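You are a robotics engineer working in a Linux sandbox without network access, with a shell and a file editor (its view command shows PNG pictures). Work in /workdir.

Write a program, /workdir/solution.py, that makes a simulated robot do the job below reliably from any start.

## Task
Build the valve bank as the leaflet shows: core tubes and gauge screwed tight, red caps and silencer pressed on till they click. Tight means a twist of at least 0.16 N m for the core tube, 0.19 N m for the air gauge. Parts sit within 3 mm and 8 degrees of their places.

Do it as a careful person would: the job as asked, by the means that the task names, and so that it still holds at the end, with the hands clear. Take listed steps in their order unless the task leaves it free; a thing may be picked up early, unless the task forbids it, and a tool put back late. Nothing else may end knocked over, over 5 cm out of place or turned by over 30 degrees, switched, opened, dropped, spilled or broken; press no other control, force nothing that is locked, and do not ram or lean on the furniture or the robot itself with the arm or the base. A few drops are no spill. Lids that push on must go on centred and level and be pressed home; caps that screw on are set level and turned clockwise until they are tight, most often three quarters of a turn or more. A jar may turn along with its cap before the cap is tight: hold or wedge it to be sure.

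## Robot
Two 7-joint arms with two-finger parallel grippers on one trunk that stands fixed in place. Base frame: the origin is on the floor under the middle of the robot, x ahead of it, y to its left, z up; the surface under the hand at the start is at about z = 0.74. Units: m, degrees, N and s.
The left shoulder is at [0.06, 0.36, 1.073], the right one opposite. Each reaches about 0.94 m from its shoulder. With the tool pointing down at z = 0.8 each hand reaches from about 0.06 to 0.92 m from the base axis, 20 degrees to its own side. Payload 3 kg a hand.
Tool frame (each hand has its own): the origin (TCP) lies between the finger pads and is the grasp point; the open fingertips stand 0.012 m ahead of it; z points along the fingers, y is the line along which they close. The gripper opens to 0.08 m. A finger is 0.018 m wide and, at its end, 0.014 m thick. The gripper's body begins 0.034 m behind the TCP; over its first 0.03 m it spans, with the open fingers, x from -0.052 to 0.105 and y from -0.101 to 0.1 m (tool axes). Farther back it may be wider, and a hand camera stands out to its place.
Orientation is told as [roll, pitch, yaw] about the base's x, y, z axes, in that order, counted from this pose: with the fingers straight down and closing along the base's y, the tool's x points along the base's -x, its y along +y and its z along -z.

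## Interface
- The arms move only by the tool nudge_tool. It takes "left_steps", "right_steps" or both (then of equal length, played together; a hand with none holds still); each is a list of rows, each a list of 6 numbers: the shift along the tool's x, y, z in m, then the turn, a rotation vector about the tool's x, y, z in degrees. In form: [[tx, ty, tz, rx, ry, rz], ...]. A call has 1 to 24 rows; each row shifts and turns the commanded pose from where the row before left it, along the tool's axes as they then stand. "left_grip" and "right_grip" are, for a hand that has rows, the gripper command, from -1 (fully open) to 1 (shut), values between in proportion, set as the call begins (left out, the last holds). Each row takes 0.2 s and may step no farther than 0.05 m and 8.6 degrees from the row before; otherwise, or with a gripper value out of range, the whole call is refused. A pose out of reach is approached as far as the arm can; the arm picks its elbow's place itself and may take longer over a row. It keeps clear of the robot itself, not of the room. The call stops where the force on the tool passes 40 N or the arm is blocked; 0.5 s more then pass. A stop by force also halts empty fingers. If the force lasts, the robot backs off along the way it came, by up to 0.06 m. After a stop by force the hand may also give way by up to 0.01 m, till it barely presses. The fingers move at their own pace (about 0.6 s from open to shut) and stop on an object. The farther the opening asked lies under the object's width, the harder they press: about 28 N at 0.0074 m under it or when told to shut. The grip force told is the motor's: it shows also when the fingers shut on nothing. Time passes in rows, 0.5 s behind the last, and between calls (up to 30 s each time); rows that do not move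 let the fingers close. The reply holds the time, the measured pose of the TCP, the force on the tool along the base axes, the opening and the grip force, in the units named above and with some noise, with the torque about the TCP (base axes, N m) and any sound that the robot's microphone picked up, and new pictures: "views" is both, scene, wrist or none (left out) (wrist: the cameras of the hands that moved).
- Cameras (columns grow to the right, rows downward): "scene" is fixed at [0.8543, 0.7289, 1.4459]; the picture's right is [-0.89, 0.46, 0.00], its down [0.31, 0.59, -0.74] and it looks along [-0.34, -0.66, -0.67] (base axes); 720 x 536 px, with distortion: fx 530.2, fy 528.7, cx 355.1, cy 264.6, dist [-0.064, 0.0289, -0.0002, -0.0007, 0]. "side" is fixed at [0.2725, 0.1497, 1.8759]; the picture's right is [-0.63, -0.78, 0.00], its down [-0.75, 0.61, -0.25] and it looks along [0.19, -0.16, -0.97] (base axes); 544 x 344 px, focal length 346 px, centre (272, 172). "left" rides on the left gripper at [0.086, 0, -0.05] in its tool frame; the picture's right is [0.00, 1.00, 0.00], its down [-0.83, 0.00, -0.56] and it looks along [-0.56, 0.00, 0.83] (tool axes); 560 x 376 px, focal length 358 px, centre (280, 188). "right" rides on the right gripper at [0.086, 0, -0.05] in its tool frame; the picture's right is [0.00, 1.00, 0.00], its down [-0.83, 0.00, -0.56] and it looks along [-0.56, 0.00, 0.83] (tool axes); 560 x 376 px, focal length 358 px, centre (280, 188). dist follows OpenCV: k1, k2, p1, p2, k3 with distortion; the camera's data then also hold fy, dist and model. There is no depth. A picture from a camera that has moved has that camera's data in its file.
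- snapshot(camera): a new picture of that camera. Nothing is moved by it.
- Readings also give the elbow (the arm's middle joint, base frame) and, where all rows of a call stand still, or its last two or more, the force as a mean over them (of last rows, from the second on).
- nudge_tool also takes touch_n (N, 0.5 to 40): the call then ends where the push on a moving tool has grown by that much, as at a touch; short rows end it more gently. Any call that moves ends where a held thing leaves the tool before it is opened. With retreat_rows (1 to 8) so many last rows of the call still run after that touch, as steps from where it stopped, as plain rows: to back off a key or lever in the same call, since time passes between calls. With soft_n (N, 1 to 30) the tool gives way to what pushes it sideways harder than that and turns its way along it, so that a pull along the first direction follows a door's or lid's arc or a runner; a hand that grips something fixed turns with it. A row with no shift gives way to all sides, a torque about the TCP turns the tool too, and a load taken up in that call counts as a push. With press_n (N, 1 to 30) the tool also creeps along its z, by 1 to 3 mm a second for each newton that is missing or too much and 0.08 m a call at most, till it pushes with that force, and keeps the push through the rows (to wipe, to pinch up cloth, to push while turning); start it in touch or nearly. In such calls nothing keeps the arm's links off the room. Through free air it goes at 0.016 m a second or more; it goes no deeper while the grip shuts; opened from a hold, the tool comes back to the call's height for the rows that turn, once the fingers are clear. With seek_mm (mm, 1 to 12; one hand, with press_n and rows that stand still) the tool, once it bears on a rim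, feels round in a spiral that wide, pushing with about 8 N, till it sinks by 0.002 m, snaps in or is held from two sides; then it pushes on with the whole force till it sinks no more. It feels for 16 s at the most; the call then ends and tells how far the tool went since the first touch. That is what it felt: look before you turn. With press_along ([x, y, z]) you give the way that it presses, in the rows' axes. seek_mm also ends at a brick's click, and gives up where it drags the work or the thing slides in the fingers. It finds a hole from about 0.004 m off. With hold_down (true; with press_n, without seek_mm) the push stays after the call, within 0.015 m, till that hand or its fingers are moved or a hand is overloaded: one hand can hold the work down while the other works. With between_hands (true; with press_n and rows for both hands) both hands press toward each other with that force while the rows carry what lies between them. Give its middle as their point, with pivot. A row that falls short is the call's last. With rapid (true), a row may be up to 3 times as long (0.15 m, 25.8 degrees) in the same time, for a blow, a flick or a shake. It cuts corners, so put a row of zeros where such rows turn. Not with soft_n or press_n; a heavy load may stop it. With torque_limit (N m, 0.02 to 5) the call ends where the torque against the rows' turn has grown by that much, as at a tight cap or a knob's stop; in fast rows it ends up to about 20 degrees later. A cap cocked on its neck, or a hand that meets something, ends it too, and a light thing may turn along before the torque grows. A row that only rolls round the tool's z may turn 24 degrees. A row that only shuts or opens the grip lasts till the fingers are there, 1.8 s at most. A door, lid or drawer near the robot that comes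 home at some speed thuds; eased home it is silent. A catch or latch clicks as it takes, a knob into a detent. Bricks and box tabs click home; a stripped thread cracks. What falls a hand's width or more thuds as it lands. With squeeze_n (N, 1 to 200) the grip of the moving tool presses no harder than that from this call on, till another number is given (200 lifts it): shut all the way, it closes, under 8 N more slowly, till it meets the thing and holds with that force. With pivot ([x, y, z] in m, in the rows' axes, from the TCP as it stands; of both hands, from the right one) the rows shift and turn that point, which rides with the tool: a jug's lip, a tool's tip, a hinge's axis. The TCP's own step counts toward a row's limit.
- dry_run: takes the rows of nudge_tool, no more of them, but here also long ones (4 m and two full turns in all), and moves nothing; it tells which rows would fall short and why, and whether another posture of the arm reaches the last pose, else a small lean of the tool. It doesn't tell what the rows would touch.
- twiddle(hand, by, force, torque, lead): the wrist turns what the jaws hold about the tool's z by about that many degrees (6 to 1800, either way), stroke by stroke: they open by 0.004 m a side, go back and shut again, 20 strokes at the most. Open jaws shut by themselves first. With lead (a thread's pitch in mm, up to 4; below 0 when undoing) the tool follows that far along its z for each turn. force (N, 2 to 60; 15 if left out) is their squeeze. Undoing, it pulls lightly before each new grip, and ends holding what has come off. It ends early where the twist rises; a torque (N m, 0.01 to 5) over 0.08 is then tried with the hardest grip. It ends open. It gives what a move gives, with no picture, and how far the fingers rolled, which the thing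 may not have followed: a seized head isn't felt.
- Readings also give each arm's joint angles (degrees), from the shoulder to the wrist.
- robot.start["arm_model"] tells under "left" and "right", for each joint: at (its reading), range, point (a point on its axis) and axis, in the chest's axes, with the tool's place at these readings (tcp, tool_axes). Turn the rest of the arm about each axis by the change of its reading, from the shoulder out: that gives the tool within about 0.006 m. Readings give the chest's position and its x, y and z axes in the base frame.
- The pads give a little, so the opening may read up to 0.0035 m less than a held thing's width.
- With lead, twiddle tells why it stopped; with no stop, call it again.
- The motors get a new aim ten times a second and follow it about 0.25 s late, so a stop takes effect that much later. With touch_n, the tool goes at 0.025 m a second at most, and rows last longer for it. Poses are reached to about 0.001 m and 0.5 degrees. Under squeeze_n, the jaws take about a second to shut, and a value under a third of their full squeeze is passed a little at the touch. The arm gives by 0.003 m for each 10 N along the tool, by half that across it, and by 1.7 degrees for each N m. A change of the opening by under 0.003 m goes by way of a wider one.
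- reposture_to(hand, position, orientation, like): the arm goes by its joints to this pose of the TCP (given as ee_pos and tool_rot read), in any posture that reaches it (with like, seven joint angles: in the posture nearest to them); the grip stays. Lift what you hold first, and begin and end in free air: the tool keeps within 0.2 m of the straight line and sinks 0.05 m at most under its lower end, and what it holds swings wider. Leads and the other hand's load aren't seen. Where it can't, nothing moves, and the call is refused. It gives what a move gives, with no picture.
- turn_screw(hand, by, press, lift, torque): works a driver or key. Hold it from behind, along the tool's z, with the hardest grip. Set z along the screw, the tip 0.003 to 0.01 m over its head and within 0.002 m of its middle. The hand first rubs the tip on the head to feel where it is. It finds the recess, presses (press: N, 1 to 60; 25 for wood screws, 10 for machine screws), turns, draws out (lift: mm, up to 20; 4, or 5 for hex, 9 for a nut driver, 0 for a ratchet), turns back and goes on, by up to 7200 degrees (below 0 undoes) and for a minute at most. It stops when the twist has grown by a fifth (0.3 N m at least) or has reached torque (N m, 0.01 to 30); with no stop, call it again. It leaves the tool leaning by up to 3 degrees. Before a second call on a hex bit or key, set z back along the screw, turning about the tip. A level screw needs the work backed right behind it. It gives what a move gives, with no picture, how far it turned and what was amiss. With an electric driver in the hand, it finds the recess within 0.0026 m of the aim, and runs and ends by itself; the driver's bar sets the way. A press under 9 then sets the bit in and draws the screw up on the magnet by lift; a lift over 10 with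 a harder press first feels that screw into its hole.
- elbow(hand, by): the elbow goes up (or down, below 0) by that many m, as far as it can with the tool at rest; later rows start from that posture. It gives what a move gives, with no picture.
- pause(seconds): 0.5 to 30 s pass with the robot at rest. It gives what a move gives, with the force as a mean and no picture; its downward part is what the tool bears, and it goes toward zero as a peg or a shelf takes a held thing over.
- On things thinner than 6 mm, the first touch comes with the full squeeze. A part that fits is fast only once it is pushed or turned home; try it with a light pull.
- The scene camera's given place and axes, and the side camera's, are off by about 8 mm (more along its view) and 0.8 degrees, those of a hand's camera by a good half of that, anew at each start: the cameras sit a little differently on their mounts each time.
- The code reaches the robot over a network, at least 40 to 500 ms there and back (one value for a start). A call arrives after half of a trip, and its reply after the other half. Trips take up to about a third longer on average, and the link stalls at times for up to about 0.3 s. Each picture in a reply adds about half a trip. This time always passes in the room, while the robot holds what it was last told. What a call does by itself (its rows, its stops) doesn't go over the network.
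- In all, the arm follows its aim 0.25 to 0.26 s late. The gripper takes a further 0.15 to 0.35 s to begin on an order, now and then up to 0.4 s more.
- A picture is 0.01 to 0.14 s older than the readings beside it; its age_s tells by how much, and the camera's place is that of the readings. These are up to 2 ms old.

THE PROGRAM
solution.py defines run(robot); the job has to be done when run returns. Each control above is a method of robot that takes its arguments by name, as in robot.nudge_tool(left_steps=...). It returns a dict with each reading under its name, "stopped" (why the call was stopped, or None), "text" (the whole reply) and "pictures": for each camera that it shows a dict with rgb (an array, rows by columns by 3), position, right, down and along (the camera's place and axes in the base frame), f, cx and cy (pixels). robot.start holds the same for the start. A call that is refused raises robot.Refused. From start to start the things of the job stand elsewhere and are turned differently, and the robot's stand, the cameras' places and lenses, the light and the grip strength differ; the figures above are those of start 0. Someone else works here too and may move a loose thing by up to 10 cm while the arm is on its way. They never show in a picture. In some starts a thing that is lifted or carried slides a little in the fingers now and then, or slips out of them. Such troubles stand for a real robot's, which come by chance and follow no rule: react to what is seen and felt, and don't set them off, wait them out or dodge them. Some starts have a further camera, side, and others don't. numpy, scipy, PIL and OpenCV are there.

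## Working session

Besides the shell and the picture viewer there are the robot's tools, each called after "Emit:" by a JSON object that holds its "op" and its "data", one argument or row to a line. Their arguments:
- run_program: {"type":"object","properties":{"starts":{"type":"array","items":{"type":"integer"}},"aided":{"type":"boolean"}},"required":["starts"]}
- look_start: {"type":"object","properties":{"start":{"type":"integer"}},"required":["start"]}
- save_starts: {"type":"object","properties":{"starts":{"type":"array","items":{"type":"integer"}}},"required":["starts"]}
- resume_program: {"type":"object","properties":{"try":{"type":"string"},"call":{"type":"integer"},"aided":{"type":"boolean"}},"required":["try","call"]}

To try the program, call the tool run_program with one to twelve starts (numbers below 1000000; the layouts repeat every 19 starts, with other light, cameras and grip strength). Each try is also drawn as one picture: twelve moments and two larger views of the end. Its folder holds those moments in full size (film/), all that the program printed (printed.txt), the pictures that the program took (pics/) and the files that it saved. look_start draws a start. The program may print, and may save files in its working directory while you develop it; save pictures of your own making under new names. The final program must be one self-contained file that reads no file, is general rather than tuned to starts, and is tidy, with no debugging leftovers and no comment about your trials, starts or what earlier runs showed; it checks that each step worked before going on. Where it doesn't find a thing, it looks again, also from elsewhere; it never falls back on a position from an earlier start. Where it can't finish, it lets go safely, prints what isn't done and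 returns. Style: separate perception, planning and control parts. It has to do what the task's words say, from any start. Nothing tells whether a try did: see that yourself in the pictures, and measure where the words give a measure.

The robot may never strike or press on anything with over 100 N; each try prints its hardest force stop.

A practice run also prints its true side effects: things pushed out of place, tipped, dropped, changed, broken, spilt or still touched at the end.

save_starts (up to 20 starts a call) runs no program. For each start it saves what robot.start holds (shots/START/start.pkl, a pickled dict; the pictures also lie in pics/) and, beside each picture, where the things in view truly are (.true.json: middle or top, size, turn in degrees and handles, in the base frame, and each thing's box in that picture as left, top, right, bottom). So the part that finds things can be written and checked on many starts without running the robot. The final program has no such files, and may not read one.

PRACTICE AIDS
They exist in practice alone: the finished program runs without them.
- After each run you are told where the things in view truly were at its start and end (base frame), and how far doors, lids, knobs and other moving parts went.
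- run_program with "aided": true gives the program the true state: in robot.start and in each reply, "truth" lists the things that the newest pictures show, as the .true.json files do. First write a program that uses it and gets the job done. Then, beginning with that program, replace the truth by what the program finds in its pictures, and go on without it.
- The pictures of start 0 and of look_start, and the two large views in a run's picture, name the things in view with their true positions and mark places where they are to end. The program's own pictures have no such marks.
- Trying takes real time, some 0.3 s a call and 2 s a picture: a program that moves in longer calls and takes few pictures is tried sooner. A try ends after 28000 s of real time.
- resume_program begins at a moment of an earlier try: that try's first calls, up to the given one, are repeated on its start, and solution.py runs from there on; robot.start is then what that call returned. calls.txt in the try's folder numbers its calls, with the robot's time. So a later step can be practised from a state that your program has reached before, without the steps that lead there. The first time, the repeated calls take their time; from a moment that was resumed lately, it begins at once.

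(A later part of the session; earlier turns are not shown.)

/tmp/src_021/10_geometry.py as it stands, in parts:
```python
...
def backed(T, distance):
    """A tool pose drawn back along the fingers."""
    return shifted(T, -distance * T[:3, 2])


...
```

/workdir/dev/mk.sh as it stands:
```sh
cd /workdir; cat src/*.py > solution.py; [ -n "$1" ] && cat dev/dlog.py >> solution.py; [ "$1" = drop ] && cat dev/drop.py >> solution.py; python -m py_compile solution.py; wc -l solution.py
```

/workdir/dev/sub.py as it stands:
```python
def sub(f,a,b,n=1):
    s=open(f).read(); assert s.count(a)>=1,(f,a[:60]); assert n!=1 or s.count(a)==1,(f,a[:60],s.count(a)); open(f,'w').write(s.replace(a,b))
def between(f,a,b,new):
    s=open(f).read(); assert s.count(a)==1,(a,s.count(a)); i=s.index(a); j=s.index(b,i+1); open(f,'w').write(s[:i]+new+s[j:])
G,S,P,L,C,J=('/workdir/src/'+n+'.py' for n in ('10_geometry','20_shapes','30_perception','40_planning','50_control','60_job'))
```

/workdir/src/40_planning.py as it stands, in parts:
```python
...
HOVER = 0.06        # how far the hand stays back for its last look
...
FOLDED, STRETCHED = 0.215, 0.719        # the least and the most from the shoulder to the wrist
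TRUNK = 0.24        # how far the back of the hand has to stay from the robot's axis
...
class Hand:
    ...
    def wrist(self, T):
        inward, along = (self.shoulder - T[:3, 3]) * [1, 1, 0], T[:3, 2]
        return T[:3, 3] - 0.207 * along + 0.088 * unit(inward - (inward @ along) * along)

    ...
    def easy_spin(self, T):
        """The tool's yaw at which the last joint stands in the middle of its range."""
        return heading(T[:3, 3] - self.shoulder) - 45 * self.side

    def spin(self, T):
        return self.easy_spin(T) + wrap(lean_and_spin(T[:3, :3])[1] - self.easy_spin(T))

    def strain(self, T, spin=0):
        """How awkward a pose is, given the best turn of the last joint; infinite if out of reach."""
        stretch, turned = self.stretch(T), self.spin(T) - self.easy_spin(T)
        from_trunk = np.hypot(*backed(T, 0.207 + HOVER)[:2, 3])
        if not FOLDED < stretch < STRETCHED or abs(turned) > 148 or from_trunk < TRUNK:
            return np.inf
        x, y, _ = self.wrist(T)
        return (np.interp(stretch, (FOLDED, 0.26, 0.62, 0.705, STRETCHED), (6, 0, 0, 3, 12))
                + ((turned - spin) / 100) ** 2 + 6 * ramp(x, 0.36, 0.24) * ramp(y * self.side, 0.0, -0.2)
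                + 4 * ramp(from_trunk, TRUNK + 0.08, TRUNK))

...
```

Emit:
{"op": "run_program", "data": {
  "starts": [150,151,152,153,154,155]
}}

```text
start 150: the program ran to its end; ended at 1832 s after 928 calls; force stops 0; side effects: none; picture: runs/022_start150/film.png
truly, at the start (base frame, m): valve plunger middle [0.834, 0.36, 0.759], turned 93.0 degrees; valve coil middle [0.777, 0.223, 0.757], turned 74.0 degrees; valve plunger middle [0.814, 0.403, 0.759], turned -133.0 degrees; valve coil middle [0.79, -0.03, 0.757], turned 98.0 degrees; valve plunger middle [0.566, -0.286, 0.759], turned -144.0 degrees; valve coil middle [0.547, -0.42, 0.757], turned 71.0 degrees; valve plunger middle [0.599, -0.027, 0.759], turned -13.0 degrees; valve coil middle [0.762, -0.305, 0.757], turned -143.0 degrees; core tube middle [0.894, 0.398, 0.767], turned 61.0 degrees; coil cap middle [0.496, 0.067, 0.747], turned -42.0 degrees; core tube middle [0.697, 0.456, 0.767], turned 180.0 degrees; coil cap middle [0.694, 0.339, 0.747], turned 49.0 degrees; core tube middle [0.894, -0.343, 0.767], turned 32.0 degrees; coil cap middle [0.703, -0.566, 0.747], turned 157.0 degrees; core tube middle [0.705, -0.493, 0.767], turned 1.0 degrees; coil cap middle [0.845, -0.151, 0.747], turned 172.0 degrees
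truly, at the end (base frame, m): valve coil middle [0.69, 0.07, 0.805], turned -90.0 degrees; valve coil middle [0.69, 0.01, 0.805], turned -90.0 degrees; valve coil middle [0.69, -0.11, 0.805], turned -90.0 degrees; valve coil middle [0.69, -0.05, 0.805], turned -90.0 degrees; core tube middle [0.668, 0.01, 0.803], turned 141.0 degrees; coil cap middle [0.668, 0.01, 0.83], turned -53.0 degrees; core tube middle [0.668, 0.07, 0.803], turned -71.0 degrees; coil cap middle [0.668, 0.07, 0.83], turned -10.0 degrees; core tube middle [0.668, -0.05, 0.803], turned -133.0 degrees; coil cap middle [0.668, -0.11, 0.83], turned -147.0 degrees; core tube middle [0.668, -0.11, 0.803], turned 176.0 degrees; coil cap middle [0.668, -0.05, 0.83], turned -128.0 degrees; air gauge middle [0.668, -0.17, 0.788], turned 56.0 degrees; exhaust silencer middle [0.668, 0.13, 0.786], turned -4.0 degrees; plunger block middle [0.633, -0.34, 0.751], turned -90.0 degrees
The valve bank is built.

start 151: the program ran to its end; ended at 1436 s after 806 calls; force stops 0; side effects: none; picture: runs/022_start151/film.png
truly, at the start (base frame, m): valve plunger middle [0.652, 0.025, 0.759], turned 39.0 degrees; valve coil middle [0.703, -0.08, 0.757], turned 173.0 degrees; valve plunger middle [0.429, 0.317, 0.759], turned 85.0 degrees; valve coil middle [0.693, 0.4, 0.757], turned 177.0 degrees; valve plunger middle [0.472, -0.388, 0.759], turned -132.0 degrees; valve coil middle [0.692, -0.273, 0.757], turned -8.0 degrees; valve plunger middle [0.812, -0.485, 0.759], turned -72.0 degrees; valve coil middle [0.78, -0.337, 0.757], turned 168.0 degrees; core tube middle [0.398, 0.02, 0.767], turned -38.0 degrees; coil cap middle [0.761, 0.233, 0.747], turned -112.0 degrees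; core tube middle [0.598, 0.212, 0.767], turned 82.0 degrees; coil cap middle [0.446, 0.301, 0.747], turned -144.0 degrees; core tube middle [0.549, -0.576, 0.767], turned 10.0 degrees; coil cap middle [0.837, -0.491, 0.747], turned 49.0 degrees; core tube middle [0.894, -0.396, 0.767], turned 107.0 degrees; coil cap middle [0.663, -0.408, 0.747], turned 81.0 degrees
truly, at the end (base frame, m): valve coil middle [0.59, -0.09, 0.805], turned -90.0 degrees; valve coil middle [0.59, -0.03, 0.805], turned -90.0 degrees; valve coil middle [0.59, -0.15, 0.805], turned -90.0 degrees; valve coil middle [0.59, -0.21, 0.805], turned -90.0 degrees; core tube middle [0.568, -0.09, 0.803], turned 106.0 degrees; coil cap middle [0.568, -0.09, 0.83], turned -143.0 degrees; core tube middle [0.568, -0.03, 0.803], turned -151.0 degrees; coil cap middle [0.568, -0.03, 0.83], turned 175.0 degrees; core tube middle [0.568, -0.21, 0.803], turned -167.0 degrees; coil cap middle [0.568, -0.21, 0.83], turned 99.0 degrees; core tube middle [0.568, -0.15, 0.803], turned -58.0 degrees; coil cap middle [0.568, -0.15, 0.83], turned 130.0 degrees; air gauge middle [0.568, -0.27, 0.788], turned 143.0 degrees; exhaust silencer middle [0.568, 0.03, 0.786], turned -153.0 degrees; plunger block middle [0.56, -0.443, 0.751], turned -91.0 degrees
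Trying again: the core tube is not where it was thought to be.
Trying again: a cap has come off.
The valve bank is built.

start 152: the program ran to its end; ended at 1462 s after 839 calls; force stops 0; side effects: none; picture: runs/022_start152/film.png
truly, at the start (base frame, m): valve plunger middle [0.451, 0.153, 0.759], turned -157.0 degrees; valve coil middle [0.439, 0.07, 0.757], turned -146.0 degrees; valve plunger middle [0.545, 0.445, 0.759], turned 30.0 degrees; valve coil middle [0.672, 0.038, 0.757], turned 108.0 degrees; valve plunger middle [0.477, -0.382, 0.759], turned -116.0 degrees; valve coil middle [0.676, -0.043, 0.757], turned 34.0 degrees; valve plunger middle [0.457, -0.181, 0.759], turned -121.0 degrees; valve coil middle [0.442, -0.061, 0.757], turned -77.0 degrees; core tube middle [0.403, 0.15, 0.767], turned -141.0 degrees; coil cap middle [0.697, 0.133, 0.747], turned -126.0 degrees; core tube middle [0.672, 0.436, 0.767], turned -53.0 degrees; coil cap middle [0.634, 0.385, 0.747], turned 8.0 degrees; core tube middle [0.711, -0.169, 0.767], turned 17.0 degrees; coil cap middle [0.387, -0.351, 0.747], turned 133.0 degrees; core tube middle [0.801, -0.415, 0.767], turned -140.0 degrees; coil cap middle [0.577, -0.496, 0.747], turned 113.0 degrees
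truly, at the end (base frame, m): valve coil middle [0.59, 0.07, 0.805], turned -90.0 degrees; valve coil middle [0.59, 0.01, 0.805], turned -90.0 degrees; valve coil middle [0.59, -0.05, 0.805], turned -90.0 degrees; valve coil middle [0.59, -0.11, 0.805], turned -90.0 degrees; core tube middle [0.568, 0.01, 0.803], turned -27.0 degrees; coil cap middle [0.568, 0.01, 0.83], turned -105.0 degrees; core tube middle [0.568, 0.07, 0.803], turned 42.0 degrees; coil cap middle [0.568, 0.07, 0.83], turned -42.0 degrees; core tube middle [0.568, -0.11, 0.803], turned 169.0 degrees; coil cap middle [0.568, -0.05, 0.83], turned 173.0 degrees; core tube middle [0.568, -0.05, 0.803], turned 39.0 degrees; coil cap middle [0.568, -0.11, 0.83], turned 173.0 degrees; air gauge middle [0.568, -0.17, 0.788], turned 35.0 degrees; exhaust silencer middle [0.568, 0.13, 0.786], turned -133.0 degrees; plunger block middle [0.533, -0.34, 0.751], turned -90.0 degrees; plunger block middle [0.533, 0.3, 0.751], turned -90.0 degrees
Trying again: the core tube is not where it was thought to be.
Trying again: a cap has come off.
The valve bank is built.

start 153: the program ran to its end; ended at 1336 s after 811 calls; force stops 0; side effects: none; picture: runs/022_start153/film.png
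truly, at the start (base frame, m): valve plunger middle [0.671, 0.334, 0.759], turned 9.0 degrees; valve coil middle [0.455, -0.101, 0.757], turned 166.0 degrees; valve plunger middle [0.723, -0.01, 0.759], turned 16.0 degrees; valve coil middle [0.759, 0.131, 0.757], turned -180.0 degrees; valve plunger middle [0.571, -0.509, 0.759], turned 166.0 degrees; valve coil middle [0.679, -0.14, 0.757], turned 177.0 degrees; valve plunger middle [0.435, -0.246, 0.759], turned -5.0 degrees; valve coil middle [0.42, -0.549, 0.757], turned 35.0 degrees; core tube middle [0.403, 0.099, 0.767], turned 81.0 degrees; coil cap middle [0.733, 0.342, 0.747], turned -160.0 degrees; core tube middle [0.387, 0.284, 0.767], turned 83.0 degrees; coil cap middle [0.762, -0.057, 0.747], turned -117.0 degrees; core tube middle [0.752, -0.364, 0.767], turned -64.0 degrees; coil cap middle [0.52, -0.59, 0.747], turned -91.0 degrees; core tube middle [0.438, -0.307, 0.767], turned 62.0 degrees; coil cap middle [0.643, -0.499, 0.747], turned -27.0 degrees
truly, at the end (base frame, m): valve coil middle [0.59, -0.09, 0.805], turned -90.0 degrees; valve coil middle [0.59, -0.03, 0.805], turned -90.0 degrees; valve coil middle [0.59, -0.15, 0.805], turned -90.0 degrees; valve coil middle [0.59, -0.209, 0.805], turned -90.0 degrees; core tube middle [0.568, -0.09, 0.803], turned -142.0 degrees; coil cap middle [0.568, -0.03, 0.83], turned 160.0 degrees; core tube middle [0.568, -0.03, 0.803], turned -167.0 degrees; coil cap middle [0.568, -0.09, 0.83], turned -48.0 degrees; core tube middle [0.568, -0.21, 0.803], turned 101.0 degrees; coil cap middle [0.568, -0.21, 0.83], turned -21.0 degrees; core tube middle [0.568, -0.15, 0.803], turned -154.0 degrees; coil cap middle [0.568, -0.15, 0.83], turned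 32.0 degrees; air gauge middle [0.568, -0.27, 0.788], turned -49.0 degrees; exhaust silencer middle [0.568, 0.03, 0.786], turned -2.0 degrees; plunger block middle [0.533, -0.44, 0.751], turned -90.0 degrees
Trying again: the core tube is not where it was thought to be.
Trying again: a silencer has come off.
The valve bank is built.

start 154: the program ran to its end; ended at 1540 s after 868 calls; force stops 0; side effects: none; picture: runs/022_start154/film.png
truly, at the start (base frame, m): valve plunger middle [0.461, -0.034, 0.759], turned -4.0 degrees; valve coil middle [0.432, 0.296, 0.757], turned 154.0 degrees; valve plunger middle [0.5, -0.034, 0.759], turned -109.0 degrees; valve coil middle [0.694, 0.281, 0.757], turned -66.0 degrees; valve plunger middle [0.597, -0.199, 0.767], turned 158.0 degrees; valve coil middle [0.705, -0.056, 0.757], turned -167.0 degrees; valve plunger middle [0.474, 0.003, 0.759], turned 135.0 degrees; valve coil middle [0.572, -0.505, 0.757], turned 29.0 degrees; core tube middle [0.698, 0.488, 0.767], turned 169.0 degrees; coil cap middle [0.383, 0.05, 0.747], turned 67.0 degrees; core tube middle [0.666, 0.382, 0.767], turned -166.0 degrees; coil cap middle [0.7, 0.087, 0.747], turned -105.0 degrees; core tube middle [0.352, -0.364, 0.767], turned -150.0 degrees; coil cap middle [0.734, -0.296, 0.747], turned -84.0 degrees; core tube middle [0.757, -0.405, 0.767], turned 128.0 degrees; coil cap middle [0.678, -0.162, 0.747], turned -27.0 degrees
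truly, at the end (base frame, m): valve coil middle [0.59, 0.07, 0.805], turned -90.0 degrees; valve coil middle [0.59, 0.01, 0.805], turned -90.0 degrees; valve plunger middle [0.568, -0.109, 0.787], turned 103.0 degrees; valve coil middle [0.59, -0.049, 0.805], turned -90.0 degrees; valve coil middle [0.59, -0.11, 0.805], turned -90.0 degrees; core tube middle [0.568, 0.07, 0.803], turned -91.0 degrees; coil cap middle [0.568, 0.01, 0.83], turned 57.0 degrees; core tube middle [0.568, 0.01, 0.803], turned -74.0 degrees; coil cap middle [0.568, 0.07, 0.83], turned -35.0 degrees; core tube middle [0.568, -0.05, 0.803], turned 104.0 degrees; coil cap middle [0.568, -0.11, 0.83], turned -45.0 degrees; core tube middle [0.568, -0.11, 0.803], turned -67.0 degrees; coil cap middle [0.568, -0.05, 0.83], turned -102.0 degrees; air gauge middle [0.568, -0.17, 0.788], turned -154.0 degrees; exhaust silencer middle [0.568, 0.13, 0.786], turned -33.0 degrees; plunger block middle [0.533, -0.34, 0.751], turned -90.0 degrees
Trying again: the fingers met something on their way to the core tube.
Trying again: the fingers met something on their way to the core tube.
Trying again: the fingers met something on their way to the core tube.
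Trying again: the coil is not where it was thought to be.
The valve bank is built.

start 155: the program ran to its end; ended at 1287 s after 771 calls; force stops 0; side effects: none; picture: runs/022_start155/film.png
truly, at the start (base frame, m): valve plunger middle [0.473, 0.219, 0.759], turned 99.0 degrees; valve coil middle [0.616, 0.339, 0.757], turned -119.0 degrees; valve plunger middle [0.481, 0.278, 0.759], turned -17.0 degrees; valve coil middle [0.397, 0.38, 0.757], turned -131.0 degrees; valve plunger middle [0.48, 0.024, 0.759], turned -59.0 degrees; valve coil middle [0.405, -0.086, 0.757], turned 105.0 degrees; valve plunger middle [0.46, -0.426, 0.759], turned -143.0 degrees; valve coil middle [0.615, -0.389, 0.757], turned 84.0 degrees; core tube middle [0.72, 0.2, 0.767], turned -69.0 degrees; coil cap middle [0.826, 0.383, 0.747], turned 117.0 degrees; core tube middle [0.669, 0.502, 0.767], turned -74.0 degrees; coil cap middle [0.718, 0.303, 0.747], turned 95.0 degrees; core tube middle [0.699, 0.024, 0.767], turned -41.0 degrees; coil cap middle [0.694, -0.345, 0.747], turned -54.0 degrees; core tube middle [0.702, -0.13, 0.767], turned 105.0 degrees; coil cap middle [0.809, -0.288, 0.747], turned -9.0 degrees
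truly, at the end (base frame, m): valve plunger middle [0.568, 0.01, 0.787], turned 84.0 degrees; valve coil middle [0.59, 0.01, 0.805], turned -90.0 degrees; valve plunger middle [0.568, 0.07, 0.787], turned -68.0 degrees; valve coil middle [0.59, 0.07, 0.805], turned -90.0 degrees; valve plunger middle [0.568, -0.05, 0.787], turned -72.0 degrees; valve coil middle [0.59, -0.05, 0.805], turned -90.0 degrees; valve plunger middle [0.568, -0.11, 0.787], turned -108.0 degrees; valve coil middle [0.59, -0.109, 0.805], turned -90.0 degrees; core tube middle [0.568, 0.01, 0.803], turned 46.0 degrees; coil cap middle [0.568, 0.07, 0.83], turned 67.0 degrees; core tube middle [0.568, 0.07, 0.803], turned 26.0 degrees; coil cap middle [0.568, 0.01, 0.83], turned 55.0 degrees; core tube middle [0.568, -0.05, 0.803], turned 85.0 degrees; coil cap middle [0.568, -0.11, 0.83], turned -14.0 degrees; core tube middle [0.568, -0.11, 0.803], turned -130.0 degrees; coil cap middle [0.568, -0.05, 0.83], turned 32.0 degrees
Trying again: the coil is not where it was thought to be.
Trying again: a cap has come off.
The valve bank is built.
```

```bash
cd /workdir; for r in runs/022*; do echo "== $r"; grep -h -E "CAUGHT|pulled" $r/log.txt | sed -E 's/^ *[0-9]+ #[0-9]+ +//' | tr '\n' ';'; echo; sed -n '/UNDO/,$p' $r/log.txt | grep -E "UNDO|check|TAMP|END|STOP|HEARD" | sed -E 's/^ *[0-9]+ #[0-9]+ +//; s/share //g; s/broad //g' | cut -c1-130; done; echo; grep -n -B3 -A3 "met something" runs/022_start154/log.txt | cut -c1-190 | head -40
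```

```text
== runs/022_start150
CAUGHT False ;pulled core tube foot 39.3;CAUGHT False ;pulled air gauge foot 32.4;
UNDO pop cap(0.6681 -0.1095 0.8300) t0 s0.00 None 0.0227 4
check v93 silencer  ['0.48 0.75', '0.95 1.11', '0.47 0.95'] 
check v93 cap  ['1.00 1.21', '1.00 1.24', '1.00 1.24'] 
check v93 cap  ['1.00 1.20', '1.00 1.26', '1.00 1.13'] 
check v93 cap  ['1.00 1.12', '1.00 1.25', '1.00 1.16'] 
check v93 cap  ['1.00 1.26', '1.00 1.26', '1.00 1.27'] 
TAMP silencer(0.6680 0.1305 0.7855) t0 s0.00 False 
TAMP cap(0.6681 -0.0495 0.8300) t0 s0.00 False 
TAMP cap(0.6681 0.0105 0.8300) t0 s0.00 False 
TAMP cap(0.6681 0.0705 0.8300) t0 s0.00 False 
TAMP cap(0.6681 -0.1095 0.8300) t0 s0.00 True 
END cpu 97 MB 320 clicks 5
== runs/022_start151
CAUGHT False ;pulled core tube foot 38.8;CAUGHT False ;pulled air gauge foot 31.5;
UNDO away cap(0.5681 -0.0298 0.8300) t0 s0.00 None 0.0228 4
check v89 silencer  ['0.50 0.92', '0.89 1.04', '0.95 1.16'] 
check v89 cap  ['1.00 1.24', '1.00 1.19', '1.00 1.24'] 
check v89 cap  ['1.00 1.22', '1.00 1.21', '1.00 1.25'] 
check v89 cap MISSING ['1.00 -0.38', '1.00 -0.41', '1.00 -0.42'] 
check v89 cap  ['1.00 1.24', '1.00 1.19', '1.00 1.27'] 
check v97 cap  ['1.00 1.11'] 
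END cpu 102 MB 316 clicks 5
== runs/022_start152
CAUGHT True ;pulled core tube foot 38.0;CAUGHT False ;pulled air gauge foot 31.5;
UNDO away cap(0.5678 0.0700 0.8300) t0 s0.00 None 0.0233 4
check v85 silencer  ['0.50 0.88', '0.64 1.01', '0.95 1.13'] 
check v85 cap  ['1.00 1.24', '1.00 1.14', '1.00 1.27'] 
check v85 cap  ['1.00 1.21', '1.00 1.16', '1.00 1.26'] 
check v85 cap  ['1.00 1.22', '1.00 1.15', '1.00 1.22'] 
check v85 cap MISSING ['1.00 -0.41', '1.00 -0.42', '1.00 -0.41'] 
check v93 cap  ['1.00 0.97'] 
END cpu 98 MB 332 clicks 5
== runs/022_start153
CAUGHT False ;pulled core tube foot 39.6;CAUGHT False ;pulled air gauge foot 32.4;
UNDO away silencer(0.5682 0.0303 0.7855) t0 s0.00 None 0.0144 4
check v85 silencer MISSING ['0.52 -0.57', '0.86 -0.49', '0.95 -0.36'] 
check v85 cap  ['1.00 1.21', '1.00 1.16', '1.00 1.27'] 
check v85 cap  ['1.00 1.13', '1.00 1.14', '1.00 1.25'] 
check v85 cap  ['1.00 1.23', '1.00 1.16', '1.00 1.22'] 
check v85 cap  ['1.00 1.23', '1.00 1.15', '1.00 1.27'] 
check v93 silencer  ['0.94 1.15'] 
END cpu 85 MB 346 clicks 5
== runs/022_start154
CAUGHT False ;pulled core tube foot 38.1;CAUGHT False ;pulled air gauge foot 32.7;
UNDO pop silencer(0.5682 0.1302 0.7855) t0 s0.00 None 0.0144 4
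check v98 silencer  ['0.47 0.79', '0.71 0.98', '0.94 1.10'] 
check v98 cap  ['1.00 1.21', '1.00 1.15', '1.00 1.25'] 
check v98 cap  ['1.00 1.24', '1.00 1.12', '1.00 1.18'] 
check v98 cap  ['1.00 1.14', '1.00 1.12', '1.00 1.25'] 
check v98 cap  ['1.00 1.24', '1.00 1.13', '1.00 1.24'] 
TAMP silencer(0.5682 0.1302 0.7855) t0 s0.00 True 
END cpu 120 MB 326 clicks 5
== runs/022_start155
CAUGHT False ;pulled core tube foot 39.2;CAUGHT False ;pulled air gauge foot 31.7;
UNDO away cap(0.5679 0.0699 0.8300) t0 s0.00 None 0.0225 4
check v81 silencer  ['0.50 0.83', '0.80 1.06', '0.94 1.16'] 
check v81 cap MISSING ['1.00 -0.41', '1.00 -0.42', '1.00 -0.42'] 
check v81 cap  ['1.00 1.22', '1.00 1.19', '1.00 1.26'] 
check v81 cap  ['1.00 1.21', '1.00 1.16', '1.00 1.27'] 
check v81 cap  ['1.00 1.21', '1.00 1.20', '1.00 1.24'] 
check v89 cap  ['1.00 1.03'] 
END cpu 99 MB 334 clicks 5

48- 630 #360 MOVE core tube(0.3523 -0.3640 0.7668) t0 s0.81 right [0.352 -0.364 0.775 y40 p0] o0.033 -> [0.568 -0.050 0.811 y-150 p0] seat c4.9 
49- 639 #362   aim v46 corr (-0.4 -0.2) s0.91 
50- 640 #364   SHORT right hand out of reach, approached as far as the arm can: row 6 (row 6: the arm would meet the robot's body; short by 0.005 m and 0.0 degrees)
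51: 642 #364   TROUBLE in take the fingers met something on their way to the core tube
52- 642 #365   SHORT right hand out of reach, approached as far as the arm can: row 1 (row 1: joint 4 at its end (1 is at the shoulder); short by 0.017 m and 0.0 degrees)
53- 643 #365   ABORTED gap 0.0332 
54- 665 #377   inspect (0.350 -0.365) v[47, 48, 49] lacks []:  
--
62- 670 #388 MOVE core tube(0.3519 -0.3642 0.7668) t0 s0.81 right [0.352 -0.364 0.775 y70 p0] o0.033 -> [0.568 -0.050 0.811 y-150 p0] seat c5.0 cpu 6
63- 683 #390   aim v50 corr (0.2 0.2) s0.87 
64- 685 #392   SHORT right hand out of reach, approached as far as the arm can: row 6 (row 6: the arm would meet the robot's body; short by 0.003 m and 0.0 degrees)
65: 687 #392   TROUBLE in take the fingers met something on their way to the core tube
66- 689 #393   ABORTED gap 0.0330 
67- 712 #406   inspect (0.351 -0.363) v[51, 52, 53] lacks []:  
68- 717 #410   veto left hand would fall short: row 3, 4, 5, 6 (row 3: the arm would meet the other arm; short by 0.026 m and 3.0 degrees; another posture of the arm reaches the last pose)
--
77- 717 #419 MOVE core tube(0.3519 -0.3640 0.7668) t0 s0.83 right [0.352 -0.364 0.775 y10 p0] o0.033 -> [0.568 -0.050 0.811 y-150 p0] seat c5.0 cpu 9
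78- 733 #421   aim v54 corr (0.0 0.0) s0.91 
79- 734 #423   SHORT right hand out of reach, approached as far as the arm can: row 6 (row 6: the arm would meet the robot's body; short by 0.003 m and 0.0 degrees)
80: 737 #423   TROUBLE in take the fingers met something on their way to the core tube
81- 737 #424   SHORT right hand out of reach, approached as far as the arm can: row 1 (row 1: joint 4 at its end (1 is at the shoulder); short by 0.019 m and 0.0 degrees)
82- 738 #424   ABORTED gap 0.0332 
83- 738 #425   veto right hand would fall short: row 1 (row 1: joint 4 at its end (1 is at the shoulder); short by 0.13 m and 0.0 degrees; another posture of the arm reaches the last pose)
```

```bash
cd /workdir && sed -n 55,61p runs/022_start154/log.txt | cut -c1-220; sed -n 84,104p runs/022_start154/log.txt | cut -c1-220; grep -E "^(359|360|361|362|363|364|365|387|388|389|390|391|392) " runs/022_start154/replies.txt | sed -E 's/F=.*gap=/gap=/' | cut -c1-300; ls -d runs/*start{2,21,40,59,78,97,116,135,154} 2>/dev/null
```

```text
 670 #381   veto left hand would fall short: row 3, 4, 5, 6 (row 3: the arm would meet the other arm; short by 0.026 m and 3.0 degrees; another posture of the arm reaches the last pose)
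 670 #382   veto left hand would fall short: row 4, 5, 6, 7 (row 4: the arm would meet the other arm; short by 0.026 m and 3.0 degrees; another posture of the arm reaches the last pose)
 670 #383   veto left hand would fall short: row 3, 4, 5, 6 (row 3: the arm would meet the other arm; short by 0.026 m and 3.0 degrees; another posture of the arm reaches the last pose)
 670 #384   veto left hand would fall short: row 4, 5, 6, 7 (row 4: the arm would meet the other arm; short by 0.026 m and 4.0 degrees; another posture of the arm reaches the last pose)
 670 #385   veto left hand would fall short: row 3, 4, 5, 6 (row 3: the arm would meet the other arm; short by 0.026 m and 3.0 degrees; another posture of the arm reaches the last pose)
 670 #386   veto left hand would fall short: row 4, 5, 6, 7 (row 4: the arm would meet the other arm; short by 0.026 m and 4.0 degrees; another posture of the arm reaches the last pose)
 670 #387   veto left hand would fall short: row 3, 4, 5, 6 (row 3: the arm would meet the other arm; short by 0.026 m and 2.0 degrees; another posture of the arm reaches the last pose)
 738 #426   veto right hand would fall short: row 1 (row 1: joint 4 at its end (1 is at the shoulder); short by 0.13 m and 0.0 degrees; another posture of the arm reaches the last pose)
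 738 #427   veto right hand would fall short: row 1 (row 1: joint 4 at its end (1 is at the shoulder); short by 0.13 m and 0.0 degrees; another posture of the arm reaches the last pose)
 738 #427   inspect (0.351 -0.364) v[] lacks []:  
 738 #428   veto right hand would fall short: row 1 (row 1: joint 4 at its end (1 is at the shoulder); short by 0.13 m and 0.0 degrees; another posture of the arm reaches the last pose)
 746 #430   UNWIND right 
 746 #431   veto left hand would fall short: row 3, 4, 5, 6 (row 3: the arm would meet the other arm; short by 0.026 m and 3.0 degrees; another posture of the arm reaches the last pose)
 746 #432   veto left hand would fall short: row 4, 5, 6, 7 (row 4: the arm would meet the other arm; short by 0.026 m and 3.0 degrees; another posture of the arm reaches the last pose)
 746 #433   veto left hand would fall short: row 3, 4, 5, 6 (row 3: the arm would meet the other arm; short by 0.025 m and 3.0 degrees; another posture of the arm reaches the last pose)
 746 #434   veto left hand would fall short: row 4, 5, 6, 7 (row 4: the arm would meet the other arm; short by 0.024 m and 3.0 degrees; another posture of the arm reaches the last pose)
 746 #435   veto left hand would fall short: row 3, 4, 5, 6 (row 3: the arm would meet the other arm; short by 0.024 m and 2.0 degrees; another posture of the arm reaches the last pose)
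 746 #436   veto left hand would fall short: row 4, 5, 6, 7 (row 4: the arm would meet the other arm; short by 0.026 m and 4.0 degrees; another posture of the arm reaches the last pose)
 746 #437   veto left hand would fall short: row 3, 4, 5, 6 (row 3: the arm would meet the other arm; short by 0.026 m and 2.0 degrees; another posture of the arm reaches the last pose)
 746 #438   veto left hand would fall short: row 4, 5, 6, 7 (row 4: the arm would meet the other arm; short by 0.027 m and 4.0 degrees; another posture of the arm reaches the last pose)
 746 #439   veto left hand would fall short: row 3, 4, 5, 6 (row 3: the arm would meet the other arm; short by 0.024 m and 2.0 degrees; another posture of the arm reaches the last pose)
 746 #440 MOVE core tube(0.3519 -0.3640 0.7668) t0 s0.91 right [0.353 -0.365 0.775 y-20 p15] o0.033 -> [0.430 -0.038 0.775 y90 p15] TABLE c2.2 cpu 9
 760 #442   aim v55 corr (0.0 0.0) s0.83 
 779 #450   set core tube(0.4299 -0.0403 0.7668) t0 s0.83  
 796 #461   inspect (0.430 -0.040) v[56, 57, 58] lacks []:  
 806 #465 MOVE core tube(0.4303 -0.0403 0.7668) t0 s0.86 left [0.430 -0.040 0.775 y-90 p0] o0.033 -> [0.568 -0.050 0.811 y45 p0] seat c-2.7 
 813 #467   aim v59 corr (-0.2 0.0) s0.82 
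 829 #475   hand v60  s0.45 gap 0.0166 
359 dry left {'stopped': None, 'left hand would fall short': 'row 4, 5, 6, 7 (row 4: the arm would meet the other arm; short by 0.019 m and 3.0 degrees; another posture of the arm reaches the last pose)'} left hand would fall short: row 4, 5, 6, 7 (row 4: the arm would meet the other arm; short by 0
360 dry right {'stopped': None, 'every row is in reach': ''} every row is in reach
361 t=638.0 right n=11 {'squeeze_n': 200 'right_grip': 0.17499999999999993} p=[0.3548 -0.3645 0.8338] r=[0.1 -0.1 40.4] gap=0.0332 gf=0.2 el=1.3935 q=[35.0 -9.1 -44.4 173.6 -26.1 14.3 -24.0] 
362 t=639.0 right n=1 {'views': 'wrist'} p=[0.3547 -0.3648 0.8336] r=[0.0 -0.1 40.3] gap=0.0332 gf=0.0 el=1.3935 q=[35.0 -9.1 -44.4 173.6 -26.2 14.2 -24.0] 
363 t=640.3 right n=2 {'right_grip': 0.17499999999999993} p=[0.3512 -0.364 0.8306] r=[0.0 -0.1 39.9] gap=0.0332 gf=0.0 el=1.3939 q=[39.7 -9.0 -50.3 173.8 -30.2 13.7 -20.7] 
364 t=642.3 right n=12 {'touch_n': 6} p=[0.3501 -0.365 0.8083] r=[0.1 -0.1 39.8] gap=0.0332 gf=0.0 el=1.3871 q=[90.7 -2.1 -97.8 173.9 -18.9 6.1 -28.1] right hand out of reach, approached as far as the arm can: row 6 (row 6: the arm would meet the robot's body; short by 0.005 m and 0.0 degrees)
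365 t=643.4 right n=4 {} p=[0.3505 -0.3652 0.8104] r=[0.0 -0.1 39.8] gap=0.0332 gf=0.1 el=1.3905 q=[78.8 -3.4 -88.3 173.5 -26.8 7.3 -22.8] right hand out of reach, approached as far as the arm can: row 1 (row 1: joint 4 at its end (1 is at the shoulder); short by 0.017 m and 0.0 degrees)
387 dry left {'stopped': None, 'left hand would fall short': 'row 3, 4, 5, 6 (row 3: the arm would meet the other arm; short by 0.026 m and 2.0 degrees; another posture of the arm reaches the last pose)'} left hand would fall short: row 3, 4, 5, 6 (row 3: the arm would meet the other arm; short by 0
388 dry right {'stopped': None, 'every row is in reach': ''} every row is in reach
389 t=682.4 right n=15 {'squeeze_n': 200 'right_grip': 0.17499999999999993} p=[0.3513 -0.3639 0.8346] r=[0.0 0.5 70.1] gap=0.033 gf=0.1 el=1.3925 q=[38.5 -10.5 -49.4 173.6 -32.5 15.7 -49.0] 
390 t=683.3 right n=1 {'views': 'wrist'} p=[0.3513 -0.3639 0.8346] r=[0.0 0.5 70.0] gap=0.033 gf=0.0 el=1.3966 q=[38.5 -10.4 -49.3 173.6 -32.4 15.7 -48.9] 
391 t=684.7 right n=2 {'right_grip': 0.17499999999999993} p=[0.3512 -0.3639 0.8301] r=[0.0 0.5 70.0] gap=0.033 gf=0.0 el=1.3916 q=[39.8 -8.7 -50.1 173.6 -30.8 14.0 -49.9] 
392 t=687.1 right n=12 {'touch_n': 6} p=[0.3513 -0.3646 0.8085] r=[0.0 0.4 69.9] gap=0.033 gf=0.1 el=1.3876 q=[87.2 -0.9 -91.5 173.9 -11.9 6.4 -62.4] right hand out of reach, approached as far as the arm can: row 6 (row 6: the arm would meet the robot's body; short by 0.003 m and 0.0 degrees)
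runs/009_start21
runs/012_start116
runs/016_start135
runs/022_start154
```

```bash
cd /workdir && python - <<'E'
exec(open('/workdir/dev/sub.py').read())
sub(L,'''        stretch, turned = self.stretch(T), self.spin(T) - self.easy_spin(T)
        from_trunk = np.hypot(*backed(T, 0.207 + HOVER)[:2, 3])
        if not FOLDED < stretch < STRETCHED or abs(turned) > 148 or from_trunk < TRUNK:
            return np.inf
        x, y, _ = self.wrist(T)
''','''        wrist, turned = self.wrist(T), self.spin(T) - self.easy_spin(T)
        stretch, hovering = (np.linalg.norm(wrist - back * T[:3, 2] - self.shoulder) for back in (0, HOVER))
        from_trunk = np.hypot(*backed(T, 0.207 + HOVER)[:2, 3])
        if not FOLDED < stretch < STRETCHED or hovering < FOLDED or abs(turned) > 148 or from_trunk < TRUNK:
            return np.inf
        x, y, _ = wrist
''')
E
sh dev/mk.sh log
```

```text
2287 solution.py
```

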